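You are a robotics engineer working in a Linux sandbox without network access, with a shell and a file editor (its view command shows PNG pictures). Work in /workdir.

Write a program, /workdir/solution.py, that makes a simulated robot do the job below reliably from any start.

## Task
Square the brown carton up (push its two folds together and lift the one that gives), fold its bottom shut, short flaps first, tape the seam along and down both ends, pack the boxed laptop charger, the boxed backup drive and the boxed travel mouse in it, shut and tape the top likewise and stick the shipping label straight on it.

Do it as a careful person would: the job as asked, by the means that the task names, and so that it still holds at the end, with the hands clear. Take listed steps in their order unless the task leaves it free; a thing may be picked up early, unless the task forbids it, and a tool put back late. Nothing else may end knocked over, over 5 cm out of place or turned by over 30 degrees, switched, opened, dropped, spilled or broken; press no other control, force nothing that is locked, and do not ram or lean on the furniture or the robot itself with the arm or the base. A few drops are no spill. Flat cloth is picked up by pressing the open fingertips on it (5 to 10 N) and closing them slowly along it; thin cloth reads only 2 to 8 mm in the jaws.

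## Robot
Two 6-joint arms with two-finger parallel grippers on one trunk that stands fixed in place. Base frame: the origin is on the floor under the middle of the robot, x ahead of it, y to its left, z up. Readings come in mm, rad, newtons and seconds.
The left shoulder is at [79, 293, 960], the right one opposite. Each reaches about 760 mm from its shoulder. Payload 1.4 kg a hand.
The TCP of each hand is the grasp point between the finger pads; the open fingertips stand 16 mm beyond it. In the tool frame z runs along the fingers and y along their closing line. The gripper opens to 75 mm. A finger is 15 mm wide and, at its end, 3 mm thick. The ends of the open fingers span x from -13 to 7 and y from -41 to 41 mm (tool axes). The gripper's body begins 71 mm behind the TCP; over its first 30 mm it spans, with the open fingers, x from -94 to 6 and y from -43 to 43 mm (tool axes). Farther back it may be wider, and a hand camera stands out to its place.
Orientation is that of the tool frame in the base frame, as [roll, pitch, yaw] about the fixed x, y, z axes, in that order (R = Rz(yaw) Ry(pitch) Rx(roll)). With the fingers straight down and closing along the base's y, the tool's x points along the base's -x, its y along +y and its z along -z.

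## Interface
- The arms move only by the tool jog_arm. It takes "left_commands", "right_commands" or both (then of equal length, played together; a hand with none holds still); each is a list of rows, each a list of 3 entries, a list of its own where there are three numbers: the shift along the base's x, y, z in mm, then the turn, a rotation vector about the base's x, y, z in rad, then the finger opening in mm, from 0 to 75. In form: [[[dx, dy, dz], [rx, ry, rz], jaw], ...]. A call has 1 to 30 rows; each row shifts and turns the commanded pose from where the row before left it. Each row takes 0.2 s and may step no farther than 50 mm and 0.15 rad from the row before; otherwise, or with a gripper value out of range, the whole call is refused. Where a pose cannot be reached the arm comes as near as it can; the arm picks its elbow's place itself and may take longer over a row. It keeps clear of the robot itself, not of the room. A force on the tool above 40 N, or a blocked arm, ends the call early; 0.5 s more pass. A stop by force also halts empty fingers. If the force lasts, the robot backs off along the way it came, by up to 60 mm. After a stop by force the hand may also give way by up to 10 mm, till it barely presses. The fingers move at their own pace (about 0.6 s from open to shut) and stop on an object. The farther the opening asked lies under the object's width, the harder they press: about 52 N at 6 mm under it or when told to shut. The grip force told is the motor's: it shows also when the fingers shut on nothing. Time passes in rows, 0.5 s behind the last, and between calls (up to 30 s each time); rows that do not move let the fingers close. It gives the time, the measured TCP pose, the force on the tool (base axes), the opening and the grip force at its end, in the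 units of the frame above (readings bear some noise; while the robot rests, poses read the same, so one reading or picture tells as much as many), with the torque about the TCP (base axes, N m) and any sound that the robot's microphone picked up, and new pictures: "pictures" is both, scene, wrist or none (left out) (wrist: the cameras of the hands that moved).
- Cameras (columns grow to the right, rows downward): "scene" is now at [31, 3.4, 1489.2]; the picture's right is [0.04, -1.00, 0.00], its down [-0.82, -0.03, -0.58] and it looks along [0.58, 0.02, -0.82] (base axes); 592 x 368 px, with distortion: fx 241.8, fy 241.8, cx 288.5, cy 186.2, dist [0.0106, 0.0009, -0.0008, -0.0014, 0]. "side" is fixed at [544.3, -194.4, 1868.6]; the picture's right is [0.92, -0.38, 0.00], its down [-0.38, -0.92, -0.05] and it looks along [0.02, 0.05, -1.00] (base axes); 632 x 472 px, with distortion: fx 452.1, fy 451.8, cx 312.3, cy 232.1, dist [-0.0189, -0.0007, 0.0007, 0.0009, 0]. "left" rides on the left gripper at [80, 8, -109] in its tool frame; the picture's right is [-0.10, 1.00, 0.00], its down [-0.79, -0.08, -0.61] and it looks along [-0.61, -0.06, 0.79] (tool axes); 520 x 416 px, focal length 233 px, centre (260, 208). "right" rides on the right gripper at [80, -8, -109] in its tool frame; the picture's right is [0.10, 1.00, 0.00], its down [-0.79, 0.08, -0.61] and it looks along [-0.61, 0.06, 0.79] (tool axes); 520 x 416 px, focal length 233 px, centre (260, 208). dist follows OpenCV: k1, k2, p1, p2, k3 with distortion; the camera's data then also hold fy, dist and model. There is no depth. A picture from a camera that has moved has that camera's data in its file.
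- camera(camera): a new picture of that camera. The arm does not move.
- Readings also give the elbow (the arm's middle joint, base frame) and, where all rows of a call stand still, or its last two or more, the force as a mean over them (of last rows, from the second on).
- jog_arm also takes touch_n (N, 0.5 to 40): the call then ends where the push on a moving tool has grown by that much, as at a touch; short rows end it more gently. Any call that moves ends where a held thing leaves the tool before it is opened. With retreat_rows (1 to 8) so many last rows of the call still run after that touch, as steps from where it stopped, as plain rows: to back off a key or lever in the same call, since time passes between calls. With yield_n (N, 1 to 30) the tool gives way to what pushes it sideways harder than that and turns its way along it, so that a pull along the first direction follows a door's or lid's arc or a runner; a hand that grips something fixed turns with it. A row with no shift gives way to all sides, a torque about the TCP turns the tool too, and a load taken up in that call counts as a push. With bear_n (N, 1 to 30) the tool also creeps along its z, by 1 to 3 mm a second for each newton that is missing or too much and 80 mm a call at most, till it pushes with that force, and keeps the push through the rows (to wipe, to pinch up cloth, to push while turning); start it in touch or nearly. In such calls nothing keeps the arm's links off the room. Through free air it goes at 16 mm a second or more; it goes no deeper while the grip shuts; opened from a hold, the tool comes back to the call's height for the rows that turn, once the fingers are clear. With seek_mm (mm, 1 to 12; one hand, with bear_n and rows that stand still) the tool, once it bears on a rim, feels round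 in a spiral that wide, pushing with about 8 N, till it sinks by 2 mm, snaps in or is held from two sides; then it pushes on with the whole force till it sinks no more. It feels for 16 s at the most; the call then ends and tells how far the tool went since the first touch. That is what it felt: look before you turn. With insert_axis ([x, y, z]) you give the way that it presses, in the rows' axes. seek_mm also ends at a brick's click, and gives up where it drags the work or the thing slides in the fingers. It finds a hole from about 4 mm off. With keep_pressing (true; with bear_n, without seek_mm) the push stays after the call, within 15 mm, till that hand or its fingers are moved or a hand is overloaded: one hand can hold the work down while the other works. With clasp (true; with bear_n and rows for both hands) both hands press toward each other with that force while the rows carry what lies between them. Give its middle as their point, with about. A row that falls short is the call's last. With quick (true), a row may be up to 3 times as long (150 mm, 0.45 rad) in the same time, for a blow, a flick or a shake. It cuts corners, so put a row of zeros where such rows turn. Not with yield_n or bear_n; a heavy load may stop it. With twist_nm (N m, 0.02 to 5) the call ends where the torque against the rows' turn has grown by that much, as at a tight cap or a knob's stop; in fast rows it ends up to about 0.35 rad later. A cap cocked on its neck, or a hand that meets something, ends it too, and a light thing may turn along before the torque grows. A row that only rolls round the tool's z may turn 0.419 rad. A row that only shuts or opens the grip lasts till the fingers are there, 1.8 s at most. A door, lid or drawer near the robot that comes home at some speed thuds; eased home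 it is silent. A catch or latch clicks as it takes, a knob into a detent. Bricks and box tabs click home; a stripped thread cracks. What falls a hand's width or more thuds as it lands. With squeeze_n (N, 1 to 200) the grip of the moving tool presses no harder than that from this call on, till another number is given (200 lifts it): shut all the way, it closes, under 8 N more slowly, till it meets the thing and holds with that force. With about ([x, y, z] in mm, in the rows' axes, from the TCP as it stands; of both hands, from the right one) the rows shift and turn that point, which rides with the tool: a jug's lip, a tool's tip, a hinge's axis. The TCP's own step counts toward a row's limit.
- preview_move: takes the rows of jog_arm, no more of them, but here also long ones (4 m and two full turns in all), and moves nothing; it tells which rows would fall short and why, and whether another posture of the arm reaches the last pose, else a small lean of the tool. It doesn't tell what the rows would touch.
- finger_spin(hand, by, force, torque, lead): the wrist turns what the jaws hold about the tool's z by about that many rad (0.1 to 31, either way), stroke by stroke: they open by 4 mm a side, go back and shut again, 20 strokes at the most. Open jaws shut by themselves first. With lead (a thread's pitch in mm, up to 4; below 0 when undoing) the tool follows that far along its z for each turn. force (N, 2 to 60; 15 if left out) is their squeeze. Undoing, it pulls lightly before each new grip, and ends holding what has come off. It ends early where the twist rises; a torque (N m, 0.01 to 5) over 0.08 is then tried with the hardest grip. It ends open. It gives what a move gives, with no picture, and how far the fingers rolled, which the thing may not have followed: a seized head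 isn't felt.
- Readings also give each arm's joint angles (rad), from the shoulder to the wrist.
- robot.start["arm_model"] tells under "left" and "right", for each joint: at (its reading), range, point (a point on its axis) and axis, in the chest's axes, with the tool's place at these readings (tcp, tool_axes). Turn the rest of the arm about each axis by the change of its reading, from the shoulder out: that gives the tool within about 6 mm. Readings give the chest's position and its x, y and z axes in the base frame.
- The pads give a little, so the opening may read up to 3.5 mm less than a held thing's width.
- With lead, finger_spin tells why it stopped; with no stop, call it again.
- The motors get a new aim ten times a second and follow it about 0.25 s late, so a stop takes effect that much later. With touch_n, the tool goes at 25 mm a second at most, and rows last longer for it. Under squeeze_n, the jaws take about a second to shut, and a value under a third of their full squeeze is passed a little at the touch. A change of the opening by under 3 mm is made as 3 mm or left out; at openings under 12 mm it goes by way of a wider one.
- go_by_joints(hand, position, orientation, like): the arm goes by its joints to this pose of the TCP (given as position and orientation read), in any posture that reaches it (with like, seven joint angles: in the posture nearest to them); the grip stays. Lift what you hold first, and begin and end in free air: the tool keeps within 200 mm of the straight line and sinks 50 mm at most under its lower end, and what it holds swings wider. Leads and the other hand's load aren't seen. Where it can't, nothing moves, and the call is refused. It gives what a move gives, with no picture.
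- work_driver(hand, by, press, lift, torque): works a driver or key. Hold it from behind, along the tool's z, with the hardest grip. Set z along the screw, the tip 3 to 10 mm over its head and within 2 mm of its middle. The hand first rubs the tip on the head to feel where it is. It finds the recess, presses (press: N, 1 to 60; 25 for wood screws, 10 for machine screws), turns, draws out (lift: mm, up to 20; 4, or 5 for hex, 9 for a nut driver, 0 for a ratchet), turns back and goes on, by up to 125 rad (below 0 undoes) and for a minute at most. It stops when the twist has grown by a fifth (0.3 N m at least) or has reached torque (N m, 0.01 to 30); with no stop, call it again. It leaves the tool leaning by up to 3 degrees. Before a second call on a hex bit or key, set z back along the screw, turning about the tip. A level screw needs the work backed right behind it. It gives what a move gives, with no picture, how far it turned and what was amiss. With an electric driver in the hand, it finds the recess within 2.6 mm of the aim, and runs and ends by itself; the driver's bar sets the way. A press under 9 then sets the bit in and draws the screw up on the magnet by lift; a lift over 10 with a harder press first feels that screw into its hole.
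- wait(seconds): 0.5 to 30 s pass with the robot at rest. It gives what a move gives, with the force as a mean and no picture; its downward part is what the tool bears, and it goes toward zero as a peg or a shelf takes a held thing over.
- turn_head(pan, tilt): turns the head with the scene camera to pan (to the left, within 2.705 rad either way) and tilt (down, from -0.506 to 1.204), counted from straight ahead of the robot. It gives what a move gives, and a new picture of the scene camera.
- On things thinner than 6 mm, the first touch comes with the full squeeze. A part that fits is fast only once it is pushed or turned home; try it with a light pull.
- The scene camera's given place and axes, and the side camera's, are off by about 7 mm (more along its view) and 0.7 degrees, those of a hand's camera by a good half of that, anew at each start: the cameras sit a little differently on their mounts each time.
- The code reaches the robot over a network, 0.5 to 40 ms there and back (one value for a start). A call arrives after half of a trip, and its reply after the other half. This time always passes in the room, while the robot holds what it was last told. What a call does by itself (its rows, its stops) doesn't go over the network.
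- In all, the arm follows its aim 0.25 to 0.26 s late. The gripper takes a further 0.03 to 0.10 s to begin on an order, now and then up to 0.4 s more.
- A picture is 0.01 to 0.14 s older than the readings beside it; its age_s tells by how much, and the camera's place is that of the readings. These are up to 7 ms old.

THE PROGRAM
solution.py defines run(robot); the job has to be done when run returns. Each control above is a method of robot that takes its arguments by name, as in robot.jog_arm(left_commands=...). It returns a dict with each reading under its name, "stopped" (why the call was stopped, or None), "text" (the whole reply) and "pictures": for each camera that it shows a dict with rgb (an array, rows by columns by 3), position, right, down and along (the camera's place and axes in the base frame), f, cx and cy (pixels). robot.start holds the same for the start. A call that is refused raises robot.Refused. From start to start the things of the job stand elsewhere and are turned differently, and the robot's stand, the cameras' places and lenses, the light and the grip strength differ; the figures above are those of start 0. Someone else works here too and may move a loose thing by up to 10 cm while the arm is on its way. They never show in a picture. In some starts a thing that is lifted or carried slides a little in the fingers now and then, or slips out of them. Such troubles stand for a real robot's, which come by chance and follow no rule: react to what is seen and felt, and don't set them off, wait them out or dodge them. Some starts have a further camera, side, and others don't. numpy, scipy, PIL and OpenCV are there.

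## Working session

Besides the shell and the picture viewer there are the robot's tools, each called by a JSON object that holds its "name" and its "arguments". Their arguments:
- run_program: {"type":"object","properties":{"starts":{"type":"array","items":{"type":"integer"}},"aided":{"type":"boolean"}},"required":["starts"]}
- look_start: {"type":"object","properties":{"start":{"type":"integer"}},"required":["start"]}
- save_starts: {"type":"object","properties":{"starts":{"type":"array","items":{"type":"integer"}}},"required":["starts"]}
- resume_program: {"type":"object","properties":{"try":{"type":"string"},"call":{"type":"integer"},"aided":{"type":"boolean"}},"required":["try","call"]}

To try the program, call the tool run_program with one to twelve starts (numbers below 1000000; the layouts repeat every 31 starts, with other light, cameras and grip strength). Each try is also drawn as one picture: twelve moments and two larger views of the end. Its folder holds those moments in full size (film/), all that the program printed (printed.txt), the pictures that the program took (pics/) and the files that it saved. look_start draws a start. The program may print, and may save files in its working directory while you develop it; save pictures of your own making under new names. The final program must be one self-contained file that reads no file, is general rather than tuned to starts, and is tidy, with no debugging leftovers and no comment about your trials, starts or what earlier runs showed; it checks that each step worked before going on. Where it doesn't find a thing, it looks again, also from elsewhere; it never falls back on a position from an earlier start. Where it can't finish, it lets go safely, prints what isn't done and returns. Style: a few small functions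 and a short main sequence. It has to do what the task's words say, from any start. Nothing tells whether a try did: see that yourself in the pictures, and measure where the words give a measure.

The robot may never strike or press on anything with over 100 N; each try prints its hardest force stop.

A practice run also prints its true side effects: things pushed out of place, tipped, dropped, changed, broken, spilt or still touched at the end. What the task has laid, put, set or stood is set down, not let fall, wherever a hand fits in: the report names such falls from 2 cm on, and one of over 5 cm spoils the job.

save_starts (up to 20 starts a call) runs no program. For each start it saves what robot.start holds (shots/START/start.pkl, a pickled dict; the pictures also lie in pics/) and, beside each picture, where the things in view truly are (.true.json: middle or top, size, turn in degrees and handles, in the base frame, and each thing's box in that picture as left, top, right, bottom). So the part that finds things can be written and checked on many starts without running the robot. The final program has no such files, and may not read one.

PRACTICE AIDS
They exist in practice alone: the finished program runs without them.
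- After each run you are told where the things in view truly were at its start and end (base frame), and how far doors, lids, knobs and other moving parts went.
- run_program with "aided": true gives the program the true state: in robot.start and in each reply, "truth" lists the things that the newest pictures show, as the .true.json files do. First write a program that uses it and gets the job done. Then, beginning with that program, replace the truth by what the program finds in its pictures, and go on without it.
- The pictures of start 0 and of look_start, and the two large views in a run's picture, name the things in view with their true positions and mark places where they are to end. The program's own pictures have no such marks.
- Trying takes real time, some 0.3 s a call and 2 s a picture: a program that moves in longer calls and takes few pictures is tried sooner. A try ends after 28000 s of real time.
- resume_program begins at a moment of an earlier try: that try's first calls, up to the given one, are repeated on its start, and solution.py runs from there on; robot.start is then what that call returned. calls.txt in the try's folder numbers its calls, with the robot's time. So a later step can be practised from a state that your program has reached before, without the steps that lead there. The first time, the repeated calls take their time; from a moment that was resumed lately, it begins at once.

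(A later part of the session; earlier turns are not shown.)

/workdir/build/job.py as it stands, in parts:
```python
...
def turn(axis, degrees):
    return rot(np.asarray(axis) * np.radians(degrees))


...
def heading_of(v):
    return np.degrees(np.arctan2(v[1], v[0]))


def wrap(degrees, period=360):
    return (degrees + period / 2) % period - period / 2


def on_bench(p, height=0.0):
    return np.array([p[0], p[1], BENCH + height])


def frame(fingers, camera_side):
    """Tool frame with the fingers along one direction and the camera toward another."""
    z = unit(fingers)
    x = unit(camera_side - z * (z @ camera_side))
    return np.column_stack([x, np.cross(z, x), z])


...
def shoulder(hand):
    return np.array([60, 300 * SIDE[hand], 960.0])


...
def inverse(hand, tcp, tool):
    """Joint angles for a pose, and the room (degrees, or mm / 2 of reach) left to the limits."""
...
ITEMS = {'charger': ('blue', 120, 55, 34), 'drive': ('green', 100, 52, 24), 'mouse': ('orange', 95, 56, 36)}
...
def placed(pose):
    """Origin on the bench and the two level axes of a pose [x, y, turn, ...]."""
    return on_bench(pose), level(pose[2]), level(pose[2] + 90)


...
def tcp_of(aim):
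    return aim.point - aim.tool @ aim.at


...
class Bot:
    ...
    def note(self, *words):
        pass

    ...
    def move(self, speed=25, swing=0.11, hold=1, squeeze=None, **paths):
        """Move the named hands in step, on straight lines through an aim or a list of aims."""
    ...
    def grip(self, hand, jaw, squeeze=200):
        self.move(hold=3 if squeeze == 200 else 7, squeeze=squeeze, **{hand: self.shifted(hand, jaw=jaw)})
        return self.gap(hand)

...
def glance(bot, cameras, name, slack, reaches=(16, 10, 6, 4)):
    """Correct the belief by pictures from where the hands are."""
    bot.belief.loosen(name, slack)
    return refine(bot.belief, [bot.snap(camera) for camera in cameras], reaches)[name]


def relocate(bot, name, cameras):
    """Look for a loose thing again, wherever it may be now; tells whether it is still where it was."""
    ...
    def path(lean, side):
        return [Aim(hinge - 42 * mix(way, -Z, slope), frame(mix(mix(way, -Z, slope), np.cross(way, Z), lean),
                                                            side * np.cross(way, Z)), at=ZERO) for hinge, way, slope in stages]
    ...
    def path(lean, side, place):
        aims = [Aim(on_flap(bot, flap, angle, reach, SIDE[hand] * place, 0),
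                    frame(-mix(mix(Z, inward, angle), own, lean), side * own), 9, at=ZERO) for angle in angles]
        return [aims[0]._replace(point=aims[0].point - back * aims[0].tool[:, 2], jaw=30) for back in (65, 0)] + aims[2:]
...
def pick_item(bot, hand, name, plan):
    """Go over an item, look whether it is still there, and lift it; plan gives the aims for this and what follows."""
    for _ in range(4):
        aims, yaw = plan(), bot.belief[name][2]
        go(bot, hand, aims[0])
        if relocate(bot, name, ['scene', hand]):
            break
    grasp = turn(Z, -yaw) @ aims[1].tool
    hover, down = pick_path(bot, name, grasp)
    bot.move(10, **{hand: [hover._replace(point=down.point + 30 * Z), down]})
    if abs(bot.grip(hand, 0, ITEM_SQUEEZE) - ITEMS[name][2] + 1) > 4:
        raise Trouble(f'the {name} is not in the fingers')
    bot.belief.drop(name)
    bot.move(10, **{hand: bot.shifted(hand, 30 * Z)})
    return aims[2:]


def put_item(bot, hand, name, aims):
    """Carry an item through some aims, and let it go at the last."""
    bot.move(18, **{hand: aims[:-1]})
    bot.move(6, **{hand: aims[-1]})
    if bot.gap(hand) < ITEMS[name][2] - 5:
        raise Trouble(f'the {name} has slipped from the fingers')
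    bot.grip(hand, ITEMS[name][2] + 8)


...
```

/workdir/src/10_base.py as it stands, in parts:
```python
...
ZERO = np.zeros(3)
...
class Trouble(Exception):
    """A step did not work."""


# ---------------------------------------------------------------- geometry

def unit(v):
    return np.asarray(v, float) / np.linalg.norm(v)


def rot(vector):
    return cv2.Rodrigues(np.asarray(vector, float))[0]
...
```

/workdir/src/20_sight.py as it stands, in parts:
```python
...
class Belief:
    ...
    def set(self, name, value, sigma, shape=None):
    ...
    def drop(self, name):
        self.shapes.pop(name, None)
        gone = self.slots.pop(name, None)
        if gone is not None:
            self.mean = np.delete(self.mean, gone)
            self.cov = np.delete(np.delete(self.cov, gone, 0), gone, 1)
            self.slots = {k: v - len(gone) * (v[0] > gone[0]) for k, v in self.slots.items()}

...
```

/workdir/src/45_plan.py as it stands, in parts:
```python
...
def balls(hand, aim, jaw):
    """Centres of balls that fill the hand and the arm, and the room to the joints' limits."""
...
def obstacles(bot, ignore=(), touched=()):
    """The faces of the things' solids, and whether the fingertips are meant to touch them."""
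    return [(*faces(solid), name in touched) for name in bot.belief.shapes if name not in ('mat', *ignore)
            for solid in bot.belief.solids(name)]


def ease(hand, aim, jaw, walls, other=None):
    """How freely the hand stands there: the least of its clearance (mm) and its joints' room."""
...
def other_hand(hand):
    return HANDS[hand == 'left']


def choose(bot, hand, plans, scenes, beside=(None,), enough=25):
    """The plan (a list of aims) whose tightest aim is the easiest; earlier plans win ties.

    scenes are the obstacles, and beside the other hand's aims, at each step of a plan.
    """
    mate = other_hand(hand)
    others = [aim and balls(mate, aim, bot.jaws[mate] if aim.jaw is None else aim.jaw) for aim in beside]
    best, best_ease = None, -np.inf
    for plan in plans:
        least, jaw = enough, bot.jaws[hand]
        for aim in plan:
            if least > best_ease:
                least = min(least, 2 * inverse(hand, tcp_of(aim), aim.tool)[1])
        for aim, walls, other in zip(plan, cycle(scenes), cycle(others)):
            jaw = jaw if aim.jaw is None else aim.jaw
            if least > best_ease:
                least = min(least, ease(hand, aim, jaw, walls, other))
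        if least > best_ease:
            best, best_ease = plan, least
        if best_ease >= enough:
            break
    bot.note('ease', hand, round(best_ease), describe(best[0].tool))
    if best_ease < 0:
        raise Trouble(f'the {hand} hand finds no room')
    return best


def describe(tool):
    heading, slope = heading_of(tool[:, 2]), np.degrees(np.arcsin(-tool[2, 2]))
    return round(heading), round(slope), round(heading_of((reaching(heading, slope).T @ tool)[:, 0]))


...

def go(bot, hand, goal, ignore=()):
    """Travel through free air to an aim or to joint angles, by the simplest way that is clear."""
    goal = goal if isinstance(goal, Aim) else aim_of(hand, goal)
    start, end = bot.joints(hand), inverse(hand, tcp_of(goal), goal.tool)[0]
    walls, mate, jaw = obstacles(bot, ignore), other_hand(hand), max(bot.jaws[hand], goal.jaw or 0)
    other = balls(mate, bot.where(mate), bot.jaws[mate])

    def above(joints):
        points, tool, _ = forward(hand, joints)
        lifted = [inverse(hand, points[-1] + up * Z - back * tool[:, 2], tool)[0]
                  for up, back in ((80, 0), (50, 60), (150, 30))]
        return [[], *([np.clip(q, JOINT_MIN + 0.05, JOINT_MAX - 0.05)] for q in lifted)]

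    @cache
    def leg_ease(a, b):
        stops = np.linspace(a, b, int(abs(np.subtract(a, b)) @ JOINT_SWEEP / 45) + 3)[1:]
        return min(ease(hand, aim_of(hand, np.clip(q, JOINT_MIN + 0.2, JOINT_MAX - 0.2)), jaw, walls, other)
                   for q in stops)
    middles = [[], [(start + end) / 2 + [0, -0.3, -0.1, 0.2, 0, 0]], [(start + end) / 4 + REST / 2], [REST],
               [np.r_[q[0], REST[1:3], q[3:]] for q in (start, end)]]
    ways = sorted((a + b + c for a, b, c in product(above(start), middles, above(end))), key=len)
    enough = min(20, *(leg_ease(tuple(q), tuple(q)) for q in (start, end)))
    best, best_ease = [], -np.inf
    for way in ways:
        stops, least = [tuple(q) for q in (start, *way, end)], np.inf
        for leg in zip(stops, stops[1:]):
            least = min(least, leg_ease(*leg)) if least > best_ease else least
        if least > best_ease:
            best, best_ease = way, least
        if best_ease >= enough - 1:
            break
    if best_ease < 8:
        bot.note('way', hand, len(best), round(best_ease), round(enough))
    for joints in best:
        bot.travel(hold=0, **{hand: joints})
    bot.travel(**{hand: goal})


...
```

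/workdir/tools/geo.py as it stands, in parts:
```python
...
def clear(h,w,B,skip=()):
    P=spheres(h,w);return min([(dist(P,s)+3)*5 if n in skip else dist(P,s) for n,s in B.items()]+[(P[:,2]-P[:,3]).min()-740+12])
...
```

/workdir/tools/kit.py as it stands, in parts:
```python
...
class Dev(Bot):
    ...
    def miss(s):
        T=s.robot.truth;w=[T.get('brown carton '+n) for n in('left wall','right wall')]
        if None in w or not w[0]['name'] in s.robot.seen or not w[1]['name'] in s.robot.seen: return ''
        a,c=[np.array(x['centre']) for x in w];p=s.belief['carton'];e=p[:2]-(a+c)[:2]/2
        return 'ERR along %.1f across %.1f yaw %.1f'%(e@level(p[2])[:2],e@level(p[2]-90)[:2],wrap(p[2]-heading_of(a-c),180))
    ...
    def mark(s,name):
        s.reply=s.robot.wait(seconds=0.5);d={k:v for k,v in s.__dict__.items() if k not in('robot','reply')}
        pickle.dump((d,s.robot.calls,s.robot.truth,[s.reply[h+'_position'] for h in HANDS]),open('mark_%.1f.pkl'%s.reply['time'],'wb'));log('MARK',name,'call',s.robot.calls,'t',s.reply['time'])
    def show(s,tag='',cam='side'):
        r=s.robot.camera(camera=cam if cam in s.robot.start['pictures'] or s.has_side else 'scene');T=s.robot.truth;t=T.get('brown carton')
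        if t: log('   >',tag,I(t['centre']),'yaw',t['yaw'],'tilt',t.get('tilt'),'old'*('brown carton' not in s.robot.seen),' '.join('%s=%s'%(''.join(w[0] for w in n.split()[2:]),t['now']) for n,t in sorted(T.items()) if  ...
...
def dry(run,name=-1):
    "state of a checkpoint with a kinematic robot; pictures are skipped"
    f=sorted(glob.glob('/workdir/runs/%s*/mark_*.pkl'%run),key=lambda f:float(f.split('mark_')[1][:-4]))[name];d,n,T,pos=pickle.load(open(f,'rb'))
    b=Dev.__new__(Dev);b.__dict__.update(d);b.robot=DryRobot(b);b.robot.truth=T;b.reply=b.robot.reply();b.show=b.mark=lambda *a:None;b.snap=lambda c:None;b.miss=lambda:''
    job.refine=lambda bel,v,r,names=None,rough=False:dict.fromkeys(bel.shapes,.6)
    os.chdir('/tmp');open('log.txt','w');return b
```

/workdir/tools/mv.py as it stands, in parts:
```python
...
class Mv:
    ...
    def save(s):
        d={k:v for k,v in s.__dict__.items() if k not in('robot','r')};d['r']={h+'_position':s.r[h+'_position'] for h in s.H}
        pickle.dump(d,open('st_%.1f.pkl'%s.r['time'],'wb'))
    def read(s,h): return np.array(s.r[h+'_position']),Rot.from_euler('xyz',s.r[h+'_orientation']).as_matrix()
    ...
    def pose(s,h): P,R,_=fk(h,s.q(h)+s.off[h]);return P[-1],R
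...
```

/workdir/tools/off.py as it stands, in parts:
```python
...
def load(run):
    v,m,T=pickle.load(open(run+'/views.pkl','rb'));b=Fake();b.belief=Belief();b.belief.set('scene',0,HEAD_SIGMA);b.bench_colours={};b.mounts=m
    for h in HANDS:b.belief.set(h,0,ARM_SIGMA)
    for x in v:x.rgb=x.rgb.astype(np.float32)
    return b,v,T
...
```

```bash
cd /workdir && cat > tools/g4.py <<'EOF'
import sys; sys.path.insert(0,'/workdir/tools')
from kit import *
L=pickle.load(open('/workdir/tools/layouts.pkl','rb'))
print(L[0].keys())
def best(hand,name,pose,ps,ts,tw=(0,)):
    r=-99,
    for p in ps:
      for t in ts:
       for w in tw:
        for side in(1,-1):
            tool=turn(Z,pose[2]+w)@turn(X,t)@frame(-Z,side*X)@turn(Y,p)
            m=min(inverse(hand,on_bench(pose,ITEMS[name][3]+l)-tool[:,2]*b,tool)[1] for l,b in((0,0),(20,50)))
            if m>r[0]:r=(round(m),p,t,w)
    return r
for s in range(31):
    o=[]
    for n in ITEMS:
        p=L[s][n];p=np.array(p[:3],float) if len(p)==3 else p
        R=best('right',n,p,(8,),(0,));A=best('left',n,p,range(-30,31,10),(0,))
        if R[0]>4:o.append('R')
        elif A[0]>4:o.append('L')
        else:
            d=p[:2]-shoulder('left')[:2]
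            o.append('%s r%.0f a%.0f %s %s'%(n[:2],np.hypot(*d),wrap(p[2]-heading_of(d),180),best('left',n,p,range(-40,41,10),(0,-10,10)),best('left',n,p,range(-40,41,10),(0,-10,10),(-15,0,15))))
    print(s,*o,sep=' | ')
EOF
python3 tools/g4.py
```

```text
dict_keys(['mat', 'charger', 'drive', 'mouse', 'feeder', 'flat', 'T'])
0 | L | L | L
1 | L | L | L
2 | L | L | L
3 | L | L | L
4 | L | R | L
5 | R | L | L
6 | L | L | L
7 | L | L | L
8 | R | L | L
9 | L | L | L
10 | L | L | L
11 | L | L | L
12 | L | L | L
13 | R | L | L
14 | L | L | L
15 | L | L | L
16 | L | L | L
17 | L | L | L
18 | L | L | L
19 | L | L | L
20 | L | L | L
21 | R | L | L
22 | L | dr r577 a82 (3, -30, -10, 0) (19, -40, -10, -15) | L
23 | L | L | L
24 | L | L | L
25 | L | dr r607 a-9 (27, -40, 10, 0) (27, -40, 10, -15) | L
26 | L | L | L
27 | L | L | L
28 | L | L | L
29 | L | dr r537 a84 (20, -20, 10, 0) (36, -40, 10, -15) | L
30 | L | L | L
```

```bash
cd /workdir && cat > src/70_pack.py <<'EOF'


# ---------------------------------------------------------------- packing

PACKING = {'charger': (-1, 0), 'drive': (1, 0), 'mouse': (1, ITEMS['drive'][3])}
ROW, ITEM_SQUEEZE, OVER_FLAPS, STOW_PITCH = 30.0, 18, 240.0, 8


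def item_grasps(pitches, tilts=(0,), twists=(0,)):
    """Tool frames in an item's axes, the straightest first."""
    ways = sorted(product(pitches, tilts, twists), key=lambda way: np.abs(way) @ [1, 5, 3])
    return [turn(Z, twist) @ turn(X, tilt) @ frame(-Z, side * X) @ turn(Y, pitch)
            for pitch, tilt, twist in ways for side in (1, -1)]


GRASPS = {'right': item_grasps([STOW_PITCH]), 'left': item_grasps(range(-40, 31, 10), (0, 10, -10), (0, 15, -15))}


def item_path(name, pose, grasp, jaw=75):
    """Aims from above down to the top of an item that lies at pose."""
    top, tool = on_bench(pose, ITEMS[name][3] + 1), turn(Z, pose[2]) @ grasp
    return [Aim(top + up * Z - back * tool[:, 2], tool, jaw, at=ZERO) for up, back in ((30, 45), (20, 12), (0, 0))]


def pick_path(bot, hand, name):
    return choose(bot, hand, (item_path(name, bot.belief[name], grasp) for grasp in GRASPS[hand]),
                  [obstacles(bot, [name])], enough=16, needed=5)


def pick_item(bot, hand, name):
    """Go over an item, look whether it is still there, and lift it; gives the pitch of the grasp."""
    go(bot, other_hand(hand), REST)
    hover = pick_path(bot, hand, name)[0]
    grasp = turn(Z, -bot.belief[name][2]) @ hover.tool
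    go(bot, hand, hover)
    if not relocate(bot, name, ['scene', hand]):
        raise Trouble(f'the {name} has been moved')
    aims = item_path(name, bot.belief[name], grasp, None)
    bot.move(10, **{hand: aims[1:]})
    bot.show('at ' + name)
    if abs(bot.grip(hand, 0, ITEM_SQUEEZE) - ITEMS[name][2] + 1) > 4:
        raise Trouble(f'the {name} is not in the fingers')
    bot.belief.drop(name)
    bot.move(15, **{hand: aims[1::-1]})
    return np.degrees(np.arcsin(grasp[2, 0]))


def put_item(bot, hand, name, aims):
    """Carry an item along some aims, let it go at the last, and come back the same way."""
    go(bot, hand, aims[0], berth=35)
    bot.move(15, **{hand: aims[1:-1]})
    bot.move(6, hold=2, **{hand: aims[-1]})
    bot.show('put ' + name)
    if bot.gap(hand) < ITEMS[name][2] - 5:
        raise Trouble(f'the {name} has slipped from the fingers')
    bot.grip(hand, ITEMS[name][2] + 8)
    bot.move(18, **{hand: aims[-2::-1]})


def hand_over(bot, name):
    """Set an item down with the left hand where the right one can take it."""
    grasp = frame(-Z, X) @ turn(Y, pick_item(bot, 'left', name))
    walls = obstacles(bot)

    def room(spot):
        outline = on_bench(spot, 10) + np.array(list(product((-60, 0, 60), (-30, 30), [0]))) @ turn(Z, spot[2]).T
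        yield min(bot.bench.depth(outline).min(), *((outline @ n.T - offsets).max(1).min() for n, offsets, _ in walls))
        for hand, grasps in (('left', [grasp]), ('right', GRASPS['right'])):
            yield max(min(ease(hand, aim, 75, walls) for aim in item_path(name, spot, g)[::2]) for g in grasps)
    spots = sorted(product(range(300, 501, 20), range(-40, 161, 20), range(0, 360, 15)),
                   key=lambda spot: np.linalg.norm(np.subtract(spot, (340, 60, 140))))
    spot, least = best_of(spots, room, 18)
    bot.note('spot', spot, least)
    put_item(bot, 'left', name, item_path(name, spot, grasp, None))
    bot.belief.set(name, spot, [5, 5, 4], SOUGHT[name][0])


def stow_path(bot, name, side):
    """Aims from over the flaps down to an item's place in the carton; the hand's body stays near the middle."""
    (origin, u, v), (row, under) = placed(bot.belief['carton']), PACKING[name]
    heights = np.linspace(OVER_FLAPS, 2 * BOARD + under + ITEMS[name][3] + 3, 9)
    return [Aim(origin + side * 11 * u + np.interp(height, [85, 180], [row * ROW, 0]) * v + height * Z,
                turn(u, np.interp(height, [85, OVER_FLAPS], [row * 8, -14])) @ frame(-Z, side * u) @ turn(Y, STOW_PITCH),
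                at=ZERO) for height in heights]


def pack(bot, name):
    if not succeeds(pick_path, bot, 'right', name):
        hand_over(bot, name)
    pick_item(bot, 'right', name)
    side = best_of((-1, 1), lambda side: (inverse('right', aim.point, aim.tool)[1] for aim in stow_path(bot, name, side)))[0]
    go(bot, 'right', stow_path(bot, name, side)[0], berth=35)
    bot.note('fit', glance(bot, ['scene', 'right'], 'carton', [4, 4, 2, 1, 3, 3, 3, 3]), bot.belief['carton'], bot.miss(), side)
    put_item(bot, 'right', name, stow_path(bot, name, side))
EOF
python3 - <<'EOF'
import re
p='/workdir/src/45_plan.py';s=open(p).read()
old=s[s.index("def choose(bot"):s.index("def describe(tool)")]
new='''def best_of(options, scores, enough=np.inf):
    """The option whose least score is the highest, or the first that has enough; and that score."""
    best, highest = None, -np.inf
    for option in options:
        least = enough
        for score in scores(option):
            least = min(least, score)
            if least <= highest:
                break
        else:
            best, highest = option, least
        if highest >= enough:
            break
    return best, highest


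def choose(bot, hand, plans, scenes, beside=(None,), enough=25, needed=0):
    """The plan (a list of aims) whose tightest aim is the easiest; earlier plans win ties.

    scenes are the obstacles, and beside the other hand's aims, at each step of a plan.
    """
    mate = other_hand(hand)
    others = [aim and balls(mate, aim, bot.jaws[mate] if aim.jaw is None else aim.jaw) for aim in beside]

    def eases(plan):
        jaw = bot.jaws[hand]
        yield from (2 * inverse(hand, tcp_of(aim), aim.tool)[1] for aim in plan)
        for aim, walls, other in zip(plan, cycle(scenes), cycle(others)):
            jaw = jaw if aim.jaw is None else aim.jaw
            yield ease(hand, aim, jaw, walls, other)
    best, least = best_of(plans, eases, enough)
    bot.note('ease', hand, round(least), describe(best[0].tool))
    if least < needed:
        raise Trouble(f'the {hand} hand finds no room')
    return best


'''
s=s.replace(old,new)
s=s.replace('''def go(bot, hand, goal, ignore=()):
    """Travel through free air to an aim or to joint angles, by the simplest way that is clear."""''','''def go(bot, hand, goal, berth=0):
    """Travel through free air to an aim or to joint angles, by the simplest way that is clear by berth."""''')
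s=s.replace('''    walls, mate, jaw = obstacles(bot, ignore), other_hand(hand), max(bot.jaws[hand], goal.jaw or 0)
''','''    walls = [(normals, offsets + berth, False) for normals, offsets, _ in obstacles(bot)]
    mate, jaw = other_hand(hand), max(bot.jaws[hand], goal.jaw or 0)
''')
old=s[s.index("    best, best_ease = [], -np.inf\n    for way in ways"):s.index("    for joints in best:")]
new='''
    def eases(way):
        stops = [tuple(q) for q in (start, *way, end)]
        return map(leg_ease, stops, stops[1:])
    best, least = best_of(ways, eases, enough - 1)
    if least < 8: bot.note('way', hand, len(best), round(least), round(enough))  # DEV
'''
s=s.replace(old,new)
open(p,'w').write(s)
p='/workdir/src/10_base.py';s=open(p).read()
s=s.replace('''    """A step did not work."""
''','''    """A step did not work."""


def succeeds(step, *arguments):
    try:
        step(*arguments)
    except Trouble:
        return False
    return True
''')
open(p,'w').write(s)
EOF
grep -n "go(.*\[" src/*.py | grep -v "aims\[0\]" | head; cat src/20_sight.py
```

```text
src/50_survey.py:65:        go(bot, hand, choose(bot, hand, pointing_at(hand, target, distance), [obstacles(bot)],
src/60_gun.py:17:    go(bot, 'right', gun_aim(bot.belief['gun'], grasp, 85, 60))
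src/70_pack.py:92:    go(bot, 'right', stow_path(bot, name, side)[0], berth=35)


# ---------------------------------------------------------------- estimating from pictures

Solid = namedtuple('Solid', 'colour corners')
ARM_SIGMA = np.r_[[0.009] * 3, [0.035] * 3, 8, 4, 3, [4] * 3, [0.006] * 3]
HEAD_SIGMA = np.r_[[7] * 3, [0.012] * 3]
JITTER = np.r_[[0.0022] * 3, [0.0042] * 3]


class Belief:
    """All that is estimated (arm errors, camera mounts, things), as one Gaussian in named blocks."""

    def __init__(self):
        self.mean, self.cov, self.slots, self.shapes = np.zeros(0), np.zeros((0, 0)), {}, {}

    def __getitem__(self, name):
        return self.mean[self.slots[name]]

    def set(self, name, value, sigma, shape=None):
        self.drop(name)
        self.slots[name] = len(self.mean) + np.arange(len(sigma))
        self.mean = np.r_[self.mean, np.broadcast_to(value, len(sigma))]
        self.cov = np.pad(self.cov, (0, len(sigma)))
        self.loosen(name, sigma)
        if shape:
            self.shapes[name] = shape

    def loosen(self, name, sigma):
        self.cov[self.slots[name], self.slots[name]] += np.square(sigma)

    def drop(self, name):
        self.shapes.pop(name, None)
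        gone = self.slots.pop(name, None)
        if gone is not None:
            self.mean = np.delete(self.mean, gone)
            self.cov = np.delete(np.delete(self.cov, gone, 0), gone, 1)
            self.slots = {k: v - len(gone) * (v[0] > gone[0]) for k, v in self.slots.items()}

    def solids(self, name):
        return self.shapes[name](self[name])


class View:
    """A picture, its colour classes, and where its camera is believed to be."""

    def __init__(self, camera, picture, joints=None, mount=None):
        self.camera, self.joints, self.mount = camera, joints, mount
        self.rgb = cv2.GaussianBlur(np.asarray(picture['rgb'], np.float32), (0, 0), 0.8)
        self.focal = np.array([picture['f'], picture.get('fy', picture['f'])])
        self.centre = np.array([picture['cx'], picture['cy']])
        self.dist = picture.get('dist', np.zeros(5))
        self.told = camera_pose(picture)
        self.eye, self.axes = self.told
        self.masks = {}

    def place(self, belief, jitter=0.0):
        """Put the camera where it is believed; returns how it moves with its block and jitter."""
        block = belief[self.camera]
        if self.joints is None:
            self.eye, self.axes = self.told[0] + block[:3], rot(block[3:]) @ self.told[1]
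            return np.eye(6), np.zeros((6, 6))
        points, tool, axes = true_arm(self.camera, self.joints + jitter, block)
        self.eye = points[-1] + tool @ (self.mount[0] + block[9:12])
        self.axes = tool @ rot(block[12:]) @ self.mount[1]
        by_joint = np.vstack([np.cross(axes, self.eye - points[:6]).T, axes.T])
        return np.hstack([by_joint, np.eye(6, 3), np.kron(np.eye(2), tool)]), by_joint

    def project(self, points):
        local = (points - self.eye) @ self.axes
        xy = local[..., :2] / np.maximum(local[..., 2:], 1.0)
        k1, k2, p1, p2, k3 = self.dist
        r2 = np.minimum(np.square(xy).sum(-1, keepdims=True), 4)
        skew = np.array([p2, p1])
        xy = xy * (1 + r2 * (k1 + r2 * (k2 + r2 * k3)) + 2 * (xy @ skew)[..., None]) + r2 * skew
        return self.centre + self.focal * xy

    def sample(self, image, points):
        return read_at(image, self.project(points))

    def bench_colour(self):
        ground = self.sample(self.rgb, bench_grid(0, 10)[25:60, 25:125]).reshape(-1, 3)
        ground = ground[ground.min(1) > 40]
        low, high = np.percentile(ground.min(1), [75, 92])
        return np.median(ground[(ground.min(1) >= low) & (ground.min(1) <= high)], 0)

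    def classify(self, bench_colour):
        """Sort the pixels by their colour relative to that of the bench top."""
        logs = np.log((self.rgb + 4) / (bench_colour + 4))
        red, blue, light = logs[..., 0] - logs[..., 1], logs[..., 2] - logs[..., 1], logs.mean(2)
        off_mat, off_roll = np.hypot(red + 0.385, blue + 0.07), red - 0.13 + 0.53 * blue
        masks = dict(
            mat=(off_mat < 0.08) & (light > -1.4),
            bench=(abs(red) < 0.09) & (abs(blue) < 0.12) & (light > -0.6),
            card=(np.hypot(red - 0.17, blue + 0.21) < 0.08) & (light > -1.8),
            blue=(blue > 0.2) & (red < -0.09),
            green=(red < -0.14) & (abs(blue - 0.39 * red - 0.07) < 0.09) & (off_mat > 0.06),
            orange=(red > 0.15) & (blue < -0.6 * red) & (off_roll > 0.02 - 0.5 * np.maximum(0, blue + 0.3)),
            tape=(red > 0.25) & (blue < -0.33) & (off_roll < 0.02) & (off_roll > -0.15),
            red=(red > 0.55) & (blue > -0.25),
            dark=(light < -0.8) & (abs(red + 0.03) < 0.15) & (blue > -0.11) & (blue < 0.21),
            white=(light > -0.3) & (abs(red + 0.04) < 0.06) & (blue > 0.045))
        masks['open'] = np.ones(red.shape, bool)
        if self.joints is not None:
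            blobs = cv2.connectedComponents(masks['dark'].astype(np.uint8))[1]
            hand = (blobs == np.bincount(blobs[-60:].ravel(), masks['dark'][-60:].ravel()).argmax())
            masks['open'] = cv2.dilate(hand.astype(np.uint8), np.ones((5, 5))) == 0
        self.masks = {name: (mask & masks['open']).astype(np.float32) for name, mask in masks.items()}

    def beside(self, colour):
        """What may lie next to the outline of a solid of this colour."""
        if colour in ('mat', 'white'):
            return self.masks['bench' if colour == 'mat' else 'dark']
        return self.masks['open'] * (1 - self.masks[colour]) * (1 - self.masks['dark'])


def camera_pose(picture):
    u, _, vt = np.linalg.svd(np.column_stack([picture[k] for k in ('right', 'down', 'along')]))
    return np.array(picture['position'], float), u @ vt


def read_at(image, pixels):
    return cv2.remap(image, pixels.astype(np.float32), None, cv2.INTER_LINEAR)


def bench_grid(height, step):
    x, y = np.meshgrid(np.arange(100, 850, step), np.arange(-850, 550, step), indexing='ij')
    return np.dstack([x, y, np.full(x.shape, BENCH + height)])


def prism(colour, outline, rise):
    """A convex solid: an outline and the same outline shifted by rise."""
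    return Solid(colour, np.vstack([outline, np.asarray(outline) + rise]))


def slab(colour, middle, half_a, half_b, rise):
    return prism(colour, middle + np.array([half_a + half_b, half_b - half_a,
                                            -half_a - half_b, half_a - half_b]), rise)


def faces(solid):
    """Outward normals and offsets of a solid's sides, then of its two ends."""
    first, second = np.split(solid.corners, 2)
    along = np.roll(first, -1, 0) - first
    normals = np.vstack([np.cross(along, second - first), [np.cross(along[0], along[1])] * 2])
    on_face = np.vstack([first, first[:1], second[:1]])
    normals *= (np.sign((normals * (on_face - solid.corners.mean(0))).sum(1))
                / np.linalg.norm(normals, axis=1))[:, None]
    return normals, (normals * on_face).sum(1)


def ray_depth(solid, eye, rays):
    """How far rays from the eye go before they meet the solid (inf where they miss it)."""
    normals, offsets = faces(solid)
    rate = rays @ normals.T + 1e-12
    depth = (offsets - normals @ eye) / rate
    enter, leave = np.where(rate < 0, depth, 0).max(1), np.where(rate > 0, depth, np.inf).min(1)
    return np.where(enter < leave, enter, np.inf)


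def outline_edges(solid, eye):
    """Index pairs of the corners between which the solid's outline runs."""
    normals, offsets = faces(solid)
    seen = normals @ eye > offsets
    n = len(seen) - 2
    return [pair for k in range(n) for pair, other in (
        ((k, (k + 1) % n), n), ((n + k, n + (k + 1) % n), n + 1), ((k, n + k), (k - 1) % n))
        if seen[k] != seen[other]]


def outline_points(view, solids, others):
    """Points on the visible outline: solid index, corner weights, outward direction, edge number."""
    corners = np.vstack([solid.corners for solid in solids])
    rows, first = [], 0
    for index, solid in enumerate(solids):
        for i, j in outline_edges(solid, view.eye):
            a, b = solid.corners[i], solid.corners[j]
            count = int(np.linalg.norm(b - a) / 7 + 0.5)
            if count:
                out = unit(np.cross(a - view.eye, b - view.eye))
                out *= np.sign(out @ (a - solid.corners.mean(0)))
                rows += [(index, first + i, first + j, (k + 0.5) / count, *out) for k in range(count)]
        first += len(solid.corners)
    rows = np.array(rows)
    index, i, j = rows[:, :3].astype(int).T
    weights = np.eye(first)[i] * (1 - rows[:, 3:4]) + np.eye(first)[j] * rows[:, 3:4]
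    rays = weights @ corners - view.eye
    pixels = view.project(weights @ corners)
    keep = (rays @ view.axes[:, 2] > 40) & (pixels > 4).all(1)
    keep &= (pixels < np.array(view.rgb.shape[1::-1]) - 5).all(1)
    rays += rows[:, 4:] * (rays @ view.axes[:, 2:]) * 3 / view.focal[0]
    colours = np.array([solid.colour for solid in solids])[index]
    for solid in solids + others:
        depth = ray_depth(solid, view.eye, rays)
        keep &= (depth > 0.995) & (np.isinf(depth) | (colours != solid.colour))
    return colours[keep], weights[keep], rows[keep, 4:], (i * first + j)[keep]


Match = namedtuple('Match', 'name weights pixels normals trust expected')


def match_outline(view, belief, name, reach):
    """Search across the thing's expected outline, up to reach pixels, for its colour's border."""
    solids = belief.solids(name)
    others = [solid for other in belief.shapes if other != name for solid in belief.solids(other)]
    colours, weights, outward, edge = outline_points(view, solids, others)
    if not len(edge):
        return Match(name, weights, np.zeros((0, 2)), np.zeros((0, 2)), np.zeros(0), 0)
    pixels = view.project(weights @ np.vstack([solid.corners for solid in solids]))
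    normals = outward @ view.axes[:, :2]
    normals /= np.linalg.norm(normals, axis=1)[:, None]
    steps = np.arange(-reach - 3, reach + 3.1, 0.5)
    lines = pixels[:, None] + steps[:, None] * normals[:, None]
    rgb = read_at(view.rgb, lines)
    slope = np.linalg.norm(rgb[:, 7:-5] - rgb[:, 5:-7], axis=2)
    score = np.zeros_like(slope)
    for colour in set(colours):
        border = read_at(view.masks[colour], lines)[:, :-12] * read_at(view.beside(colour), lines)[:, 12:]
        score[colours == colour] = (border * slope)[colours == colour]
    row, peak = np.arange(len(edge)), score.argmax(1).clip(1, score.shape[1] - 2)
    before, top, after = (slope[row, peak + k] for k in (-1, 0, 1))
    found = (score[row, peak] > 5) & (top >= before) & (top >= after)
    shift = steps[peak + 6] + 0.25 * (before - after) / np.minimum(before - 2 * top + after, -1e-3)
    crowd = np.bincount(edge, found)[edge]
    return Match(name, weights[found], (pixels + shift[:, None] * normals)[found], normals[found],
                 1 / (0.3 + 0.12 * crowd[found]), len(edge))


def corner_slopes(belief, name):
    """A thing's corners and their derivatives by its parameters."""
    def corners(values):
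        return np.vstack([solid.corners for solid in belief.shapes[name](values)])
    here = corners(belief[name])
    return here, np.dstack([(corners(belief[name] + step) - here) / 1e-3
                            for step in 1e-3 * np.eye(len(belief[name]))])


def misfit(view, belief, key, matches, shapes):
    """The matched points' distances from the outlines (pixels), and their Jacobian."""
    by_block, by_jitter = view.place(belief, belief[key])
    errors, jacobians = [], []
    for match in matches:
        corners, slopes = shapes[match.name]
        points = match.weights @ corners
        local = (points - view.eye) @ view.axes
        across = match.normals * view.focal / local[:, 2:]
        by_point = np.c_[across, -(across * local[:, :2]).sum(1) / local[:, 2]] @ view.axes.T
        by_camera = np.c_[-by_point, np.cross(by_point, points - view.eye)]
        jacobian = np.zeros((len(points), len(belief.mean)))
        jacobian[:, belief.slots[view.camera]] = by_camera @ by_block
        jacobian[:, belief.slots[key]] = by_camera @ by_jitter
        jacobian[:, belief.slots[match.name]] = np.einsum(
            'nk,nkp->np', by_point, np.tensordot(match.weights, slopes, 1))
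        errors.append(((view.project(points) - match.pixels) * match.normals).sum(1))
        jacobians.append(jacobian)
    return np.hstack(errors), np.vstack(jacobians)


def refine(belief, views, reaches, names=None, rough=False):
    """Fit the belief to the views; returns for each thing the share of its outline that fits."""
    names = names or list(belief.shapes)
    for key in range(len(views)):
        belief.set(key, 0, JITTER)
    prior, prior_info = belief.mean.copy(), np.linalg.inv(belief.cov)
    for reach in reaches:
        matches = []
        for key, view in enumerate(views):
            view.place(belief, belief[key])
            matches.append([match_outline(view, belief, name, reach) for name in names])
        for _ in range(3):
            shapes = {name: corner_slopes(belief, name) for name in names}
            info, pull, fits = prior_info.copy(), prior_info @ (belief.mean - prior), []
            for key, view in enumerate(views):
                errors, jacobian = misfit(view, belief, key, matches[key], shapes)
                weight = np.hstack([m.trust for m in matches[key]]) / (1 + (errors / (reach / 4)) ** 2)
                weight /= max(1, reach / 4) ** 2
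                info += jacobian.T @ (jacobian * weight[:, None])
                pull += jacobian.T @ (errors * weight)
                fits += np.split(abs(errors) < 1.5, np.cumsum([len(m.trust) for m in matches[key]])[:-1])
            belief.mean -= np.linalg.solve(info, pull)
    if not rough:
        belief.cov = np.linalg.inv(info)
    for key in range(len(views)):
        belief.drop(key)
    good = np.reshape([fit.sum() for fit in fits], (len(views), -1)).sum(0)
    expected = np.array([[m.expected for m in row] for row in matches]).sum(0)
    return dict(zip(names, good / (expected + 3)))


def top_view(views, colour, grid):
    """For each grid point, the share of the pictures that show this colour there."""
    votes, voters = 0, 0.3
    for view in views:
        rays = grid - view.eye
        good = (rays @ view.axes[:, 2] > 50) & (-rays[..., 2] > 0.35 * np.linalg.norm(rays, axis=2))
        votes = votes + good * view.sample(view.masks[colour], grid)
        voters = voters + good * view.sample(view.masks['open'], grid)
    return (votes / voters).astype(np.float32)


def search(views, shape, height, turns):
    """Slide and turn a shape's top view over the bench; returns its best [x, y, turn] and score."""
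    grid, best = bench_grid(height, 5), (None, -np.inf)
    colours = {solid.colour for solid in shape(ZERO)}
    maps = {colour: top_view(views, colour, grid) for colour in colours}
    half = int(max(np.hypot(*solid.corners[:, :2].T).max() for solid in shape(ZERO)) / 5) + 6
    for angle in turns:
        score = 0
        for colour in colours:
            stamp = np.zeros((2 * half + 1,) * 2, np.float32)
            for solid in shape([0, 0, angle]):
                hull = cv2.convexHull(np.round((solid.corners[:, 1::-1] / 5 + half) * 8).astype(np.int32))
                if solid.colour == colour or stamp.any():
                    cv2.fillConvexPoly(stamp, hull, float(solid.colour == colour), shift=3)
            rim = cv2.dilate(stamp, np.ones((9, 9))) - stamp
            score = score + cv2.filter2D(maps[colour], -1, (stamp - rim) / stamp.sum(),
                                         borderType=cv2.BORDER_CONSTANT) / len(colours)
        if score.max() > best[1]:
            best = np.r_[grid.reshape(-1, 3)[score.argmax(), :2], angle], score.max()
    return best
```

```bash
cd /workdir && ls shots/0 shots/0/pics; cat tools/mont.py; python3 - <<'EOF'
from PIL import Image
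import glob
ims=[Image.open(glob.glob('/workdir/shots/%d/pics/*scene.png'%s)[0]).convert('RGB').resize((444,276)) for s in (0,1,5,9,14,22,25,28,30)]
m=Image.new('RGB',(444*3,276*3))
for k,i in enumerate(ims):m.paste(i,(444*(k%3),276*(k//3)))
m.save('/workdir/v/g.png')
EOF
```

```text
shots/0:
pics
start.pkl

shots/0/pics:
000_left.json
000_left.png
000_left.true.json
000_right.json
000_right.png
000_right.true.json
000_scene.json
000_scene.png
000_scene.true.json
000_side.json
000_side.png
000_side.true.json
import sys,cv2,numpy as np
def mont(ims,cols,out,scale=1,labels=None):
    ims=[cv2.resize(i,None,fx=scale,fy=scale,interpolation=cv2.INTER_CUBIC if scale>1 else cv2.INTER_AREA) for i in ims]
    h=max(i.shape[0] for i in ims);w=max(i.shape[1] for i in ims)
    rows=(len(ims)+cols-1)//cols
    M=np.zeros((rows*h,cols*w,3),np.uint8)
    for k,i in enumerate(ims):
        M[k//cols*h:k//cols*h+i.shape[0],k%cols*w:k%cols*w+i.shape[1]]=i
        if labels: cv2.putText(M,str(labels[k]),(k%cols*w+3,k//cols*h+14),0,0.5,(0,255,255),1,cv2.LINE_AA)
    cv2.imwrite(out,M)
if __name__=='__main__':
    out=sys.argv[1];cols=int(sys.argv[2]);sc=float(sys.argv[3])
    fs=sys.argv[4:]
    mont([cv2.imread(f) for f in fs],cols,out,sc,[f.replace('/pics','').replace('.png','')[-22:] for f in fs])
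```

View /workdir/v/g.png

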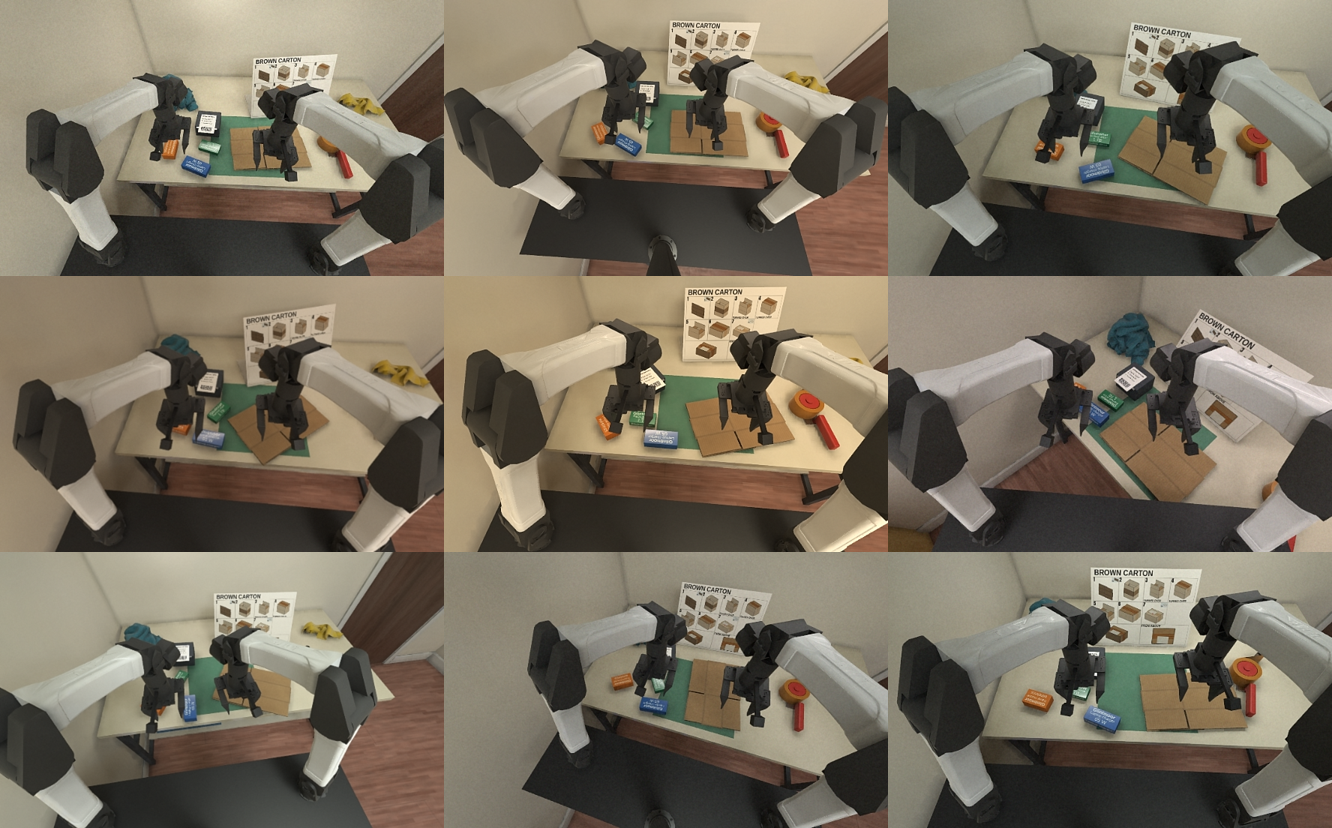

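```bash
cd /workdir && sed -i 's/bot.bench.depth(outline).min()/(outline @ bot.edge[0] - bot.edge[1]).min()/' src/70_pack.py && tools/sol <<'EOF'
b.edge=(X,280.)
for name in PACKING:
    pack(b,name);b.show('packed '+name);b.mark('packed '+name)
EOF
cat > tools/g3.py <<'EOF'
import sys; sys.path.insert(0,'/workdir/tools')
from kit import *
b=dry('097');b.note=print;b.edge=(X,280.);job.relocate=lambda *a:True
for name in PACKING:
    t=time.time();b.robot.gap=ITEMS[name][2]-1;pack(b,name);print(name,time.time()-t,b.robot.t)
EOF
python3 tools/g3.py
```

```text
ease right -116 (63, 82, 180)
ease left 16 (0, 90, 117)
spot (380, 60, 150) 18
way left 0 -17 -16
ease right 16 (150, 82, 180)
way right 1 -3 -2
fit 0.6 [ 415.2 -182.4  129.9    1.7    0.3    1.3    0.4   -4.4]  1
charger 0.22644424438476562 57.2
ease right -95 (58, 82, 180)
ease left 16 (0, 90, 122)
spot (380, 60, 150) 18
way left 0 -27 -26
ease right 16 (150, 82, 180)
way right 1 -9 -8
fit 0.6 [ 415.2 -182.4  129.9    1.7    0.3    1.3    0.4   -4.4]  1
drive 0.22085118293762207 119.0
ease right -113 (33, 82, -180)
ease left 16 (0, 90, -33)
spot (380, 60, 150) 18
way left 0 -15 -14
ease right 16 (-30, 82, 180)
fit 0.6 [ 415.2 -182.4  129.9    1.7    0.3    1.3    0.4   -4.4]  1
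mouse 0.3033871650695801 186.50000000000006
```

{"name": "resume_program", "arguments": {"try": "097_start1", "call": 366, "aided": true}}

```text
start 1: the program ran to its end; ended at 860 s after 103 calls; force stops 0; side effects: none; picture: runs/098_start1/film.png
truly, at the start (base frame, mm): brown carton middle [450.0, -115.0, 742.0], turned -90.0 degrees; boxed laptop charger middle [350.0, 186.0, 757.0], turned 62.0 degrees; brown carton inside top [410.0, -115.0, 818.0], turned -90.0 degrees; boxed backup drive middle [489.0, 132.0, 752.0], turned -122.0 degrees; boxed travel mouse middle [402.0, 323.0, 758.0], turned 32.0 degrees; shipping label middle [614.0, 120.0, 815.0], turned -90.0 degrees; brown carton left bottom flap middle [370.0, -85.0, 748.0], turned to 0.0 degrees (shut 90.0, open 0.0); brown carton front bottom flap middle [366.0, -115.0, 742.0], turned to 0.0 degrees (shut 90.0, open 0.0); brown carton left wall middle [450.0, -85.0, 748.0], turned to 2.0 degrees (shut 90.0, open 0.0); brown carton back bottom flap middle [366.0, -265.0, 751.0], turned to 0.0 degrees (shut 90.0, open 0.0); brown carton back wall middle [450.0, -265.0, 751.0], turned to 178.0 degrees (shut 90.0, open 0.0); brown carton left top flap middle [530.0, -85.0, 748.0], turned to 0.0 degrees (shut 90.0, open 0.0); brown carton front top flap middle [534.0, -115.0, 742.0], turned to 0.0 degrees (shut 90.0, open 0.0); brown carton back top flap middle [534.0, -265.0, 751.0], turned to 0.0 degrees (shut 90.0, open 0.0); label feeder middle [640.0, 120.0, 777.0], turned -90.0 degrees
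truly, at the end (base frame, mm): brown carton middle [470.0, -137.0, 787.0], turned -52.0 degrees; boxed laptop charger middle [434.0, -151.0, 764.0], turned 135.0 degrees; brown carton inside top [410.0, -185.0, 748.0], turned -52.0 degrees; boxed backup drive middle [380.0, -198.0, 759.0], turned -49.0 degrees; boxed travel mouse middle [379.0, -196.0, 789.0], turned -50.0 degrees; shipping label middle [614.0, 120.0, 815.0], turned -90.0 degrees; brown carton front top flap middle [473.0, -135.0, 871.0], turned to -5.3 degrees (shut 90.0, open 0.0); brown carton back top flap middle [352.0, -237.0, 871.0], turned to -1.5 degrees (shut 90.0, open 0.0); brown carton left top flap middle [345.0, -103.0, 867.0], turned to -0.0 degrees (shut 90.0, open 0.0); brown carton right top flap middle [478.0, -271.0, 867.0], turned to -1.4 degrees (shut 90.0, open 0.0); brown carton back wall middle [352.0, -236.0, 787.0], turned to 91.9 degrees (shut 90.0, open 0.0); brown carton left wall middle [345.0, -103.0, 787.0], turned to 88.0 degrees (shut 90.0, open 0.0); brown carton right wall middle [477.0, -271.0, 787.0], turned to 88.1 degrees (shut 90.0, open 0.0); brown carton front bottom flap middle [440.0, -161.0, 742.0], turned to 90.0 degrees (shut 90.0, open 0.0); brown carton left bottom flap middle [369.0, -132.0, 745.0], turned to 89.7 degrees (shut 90.0, open 0.0); brown carton back bottom flap middle [382.0, -213.0, 742.0], turned to 90.0 degrees (shut 90.0, open 0.0)
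truly, parts that move: brown carton left bottom flap turns from 90 (shut) to 0 (open) degrees: 0 at the start, 0 to 89.9 on the way, 89.7 at the end; brown carton front bottom flap turns from 90 (shut) to 0 (open) degrees: 0 at the start, 0 to 90.2 on the way, 90 at the end; brown carton left wall turns from 90 (shut) to 0 (open) degrees: 2 at the start, 2 to 88.1 on the way, 88 at the end; brown carton back bottom flap turns from 90 (shut) to 0 (open) degrees: 0 at the start, 0 to 90.2 on the way, 90 at the end; brown carton back wall turns from 90 (shut) to 0 (open) degrees: 178 at the start, 91.9 to 178 on the way, 91.9 at the end; brown carton left top flap turns from 90 (shut) to 0 (open) degrees: 0 at the start, 0 to 0 on the way, -0 at the end; brown carton front top flap turns from 90 (shut) to 0 (open) degrees: 0 at the start, -26.8 to 3.4 on the way, -5.3 at the end; brown carton back top flap turns from 90 (shut) to 0 (open) degrees: 0 at the start, -2 to 1.8 on the way, -1.5 at the end
```

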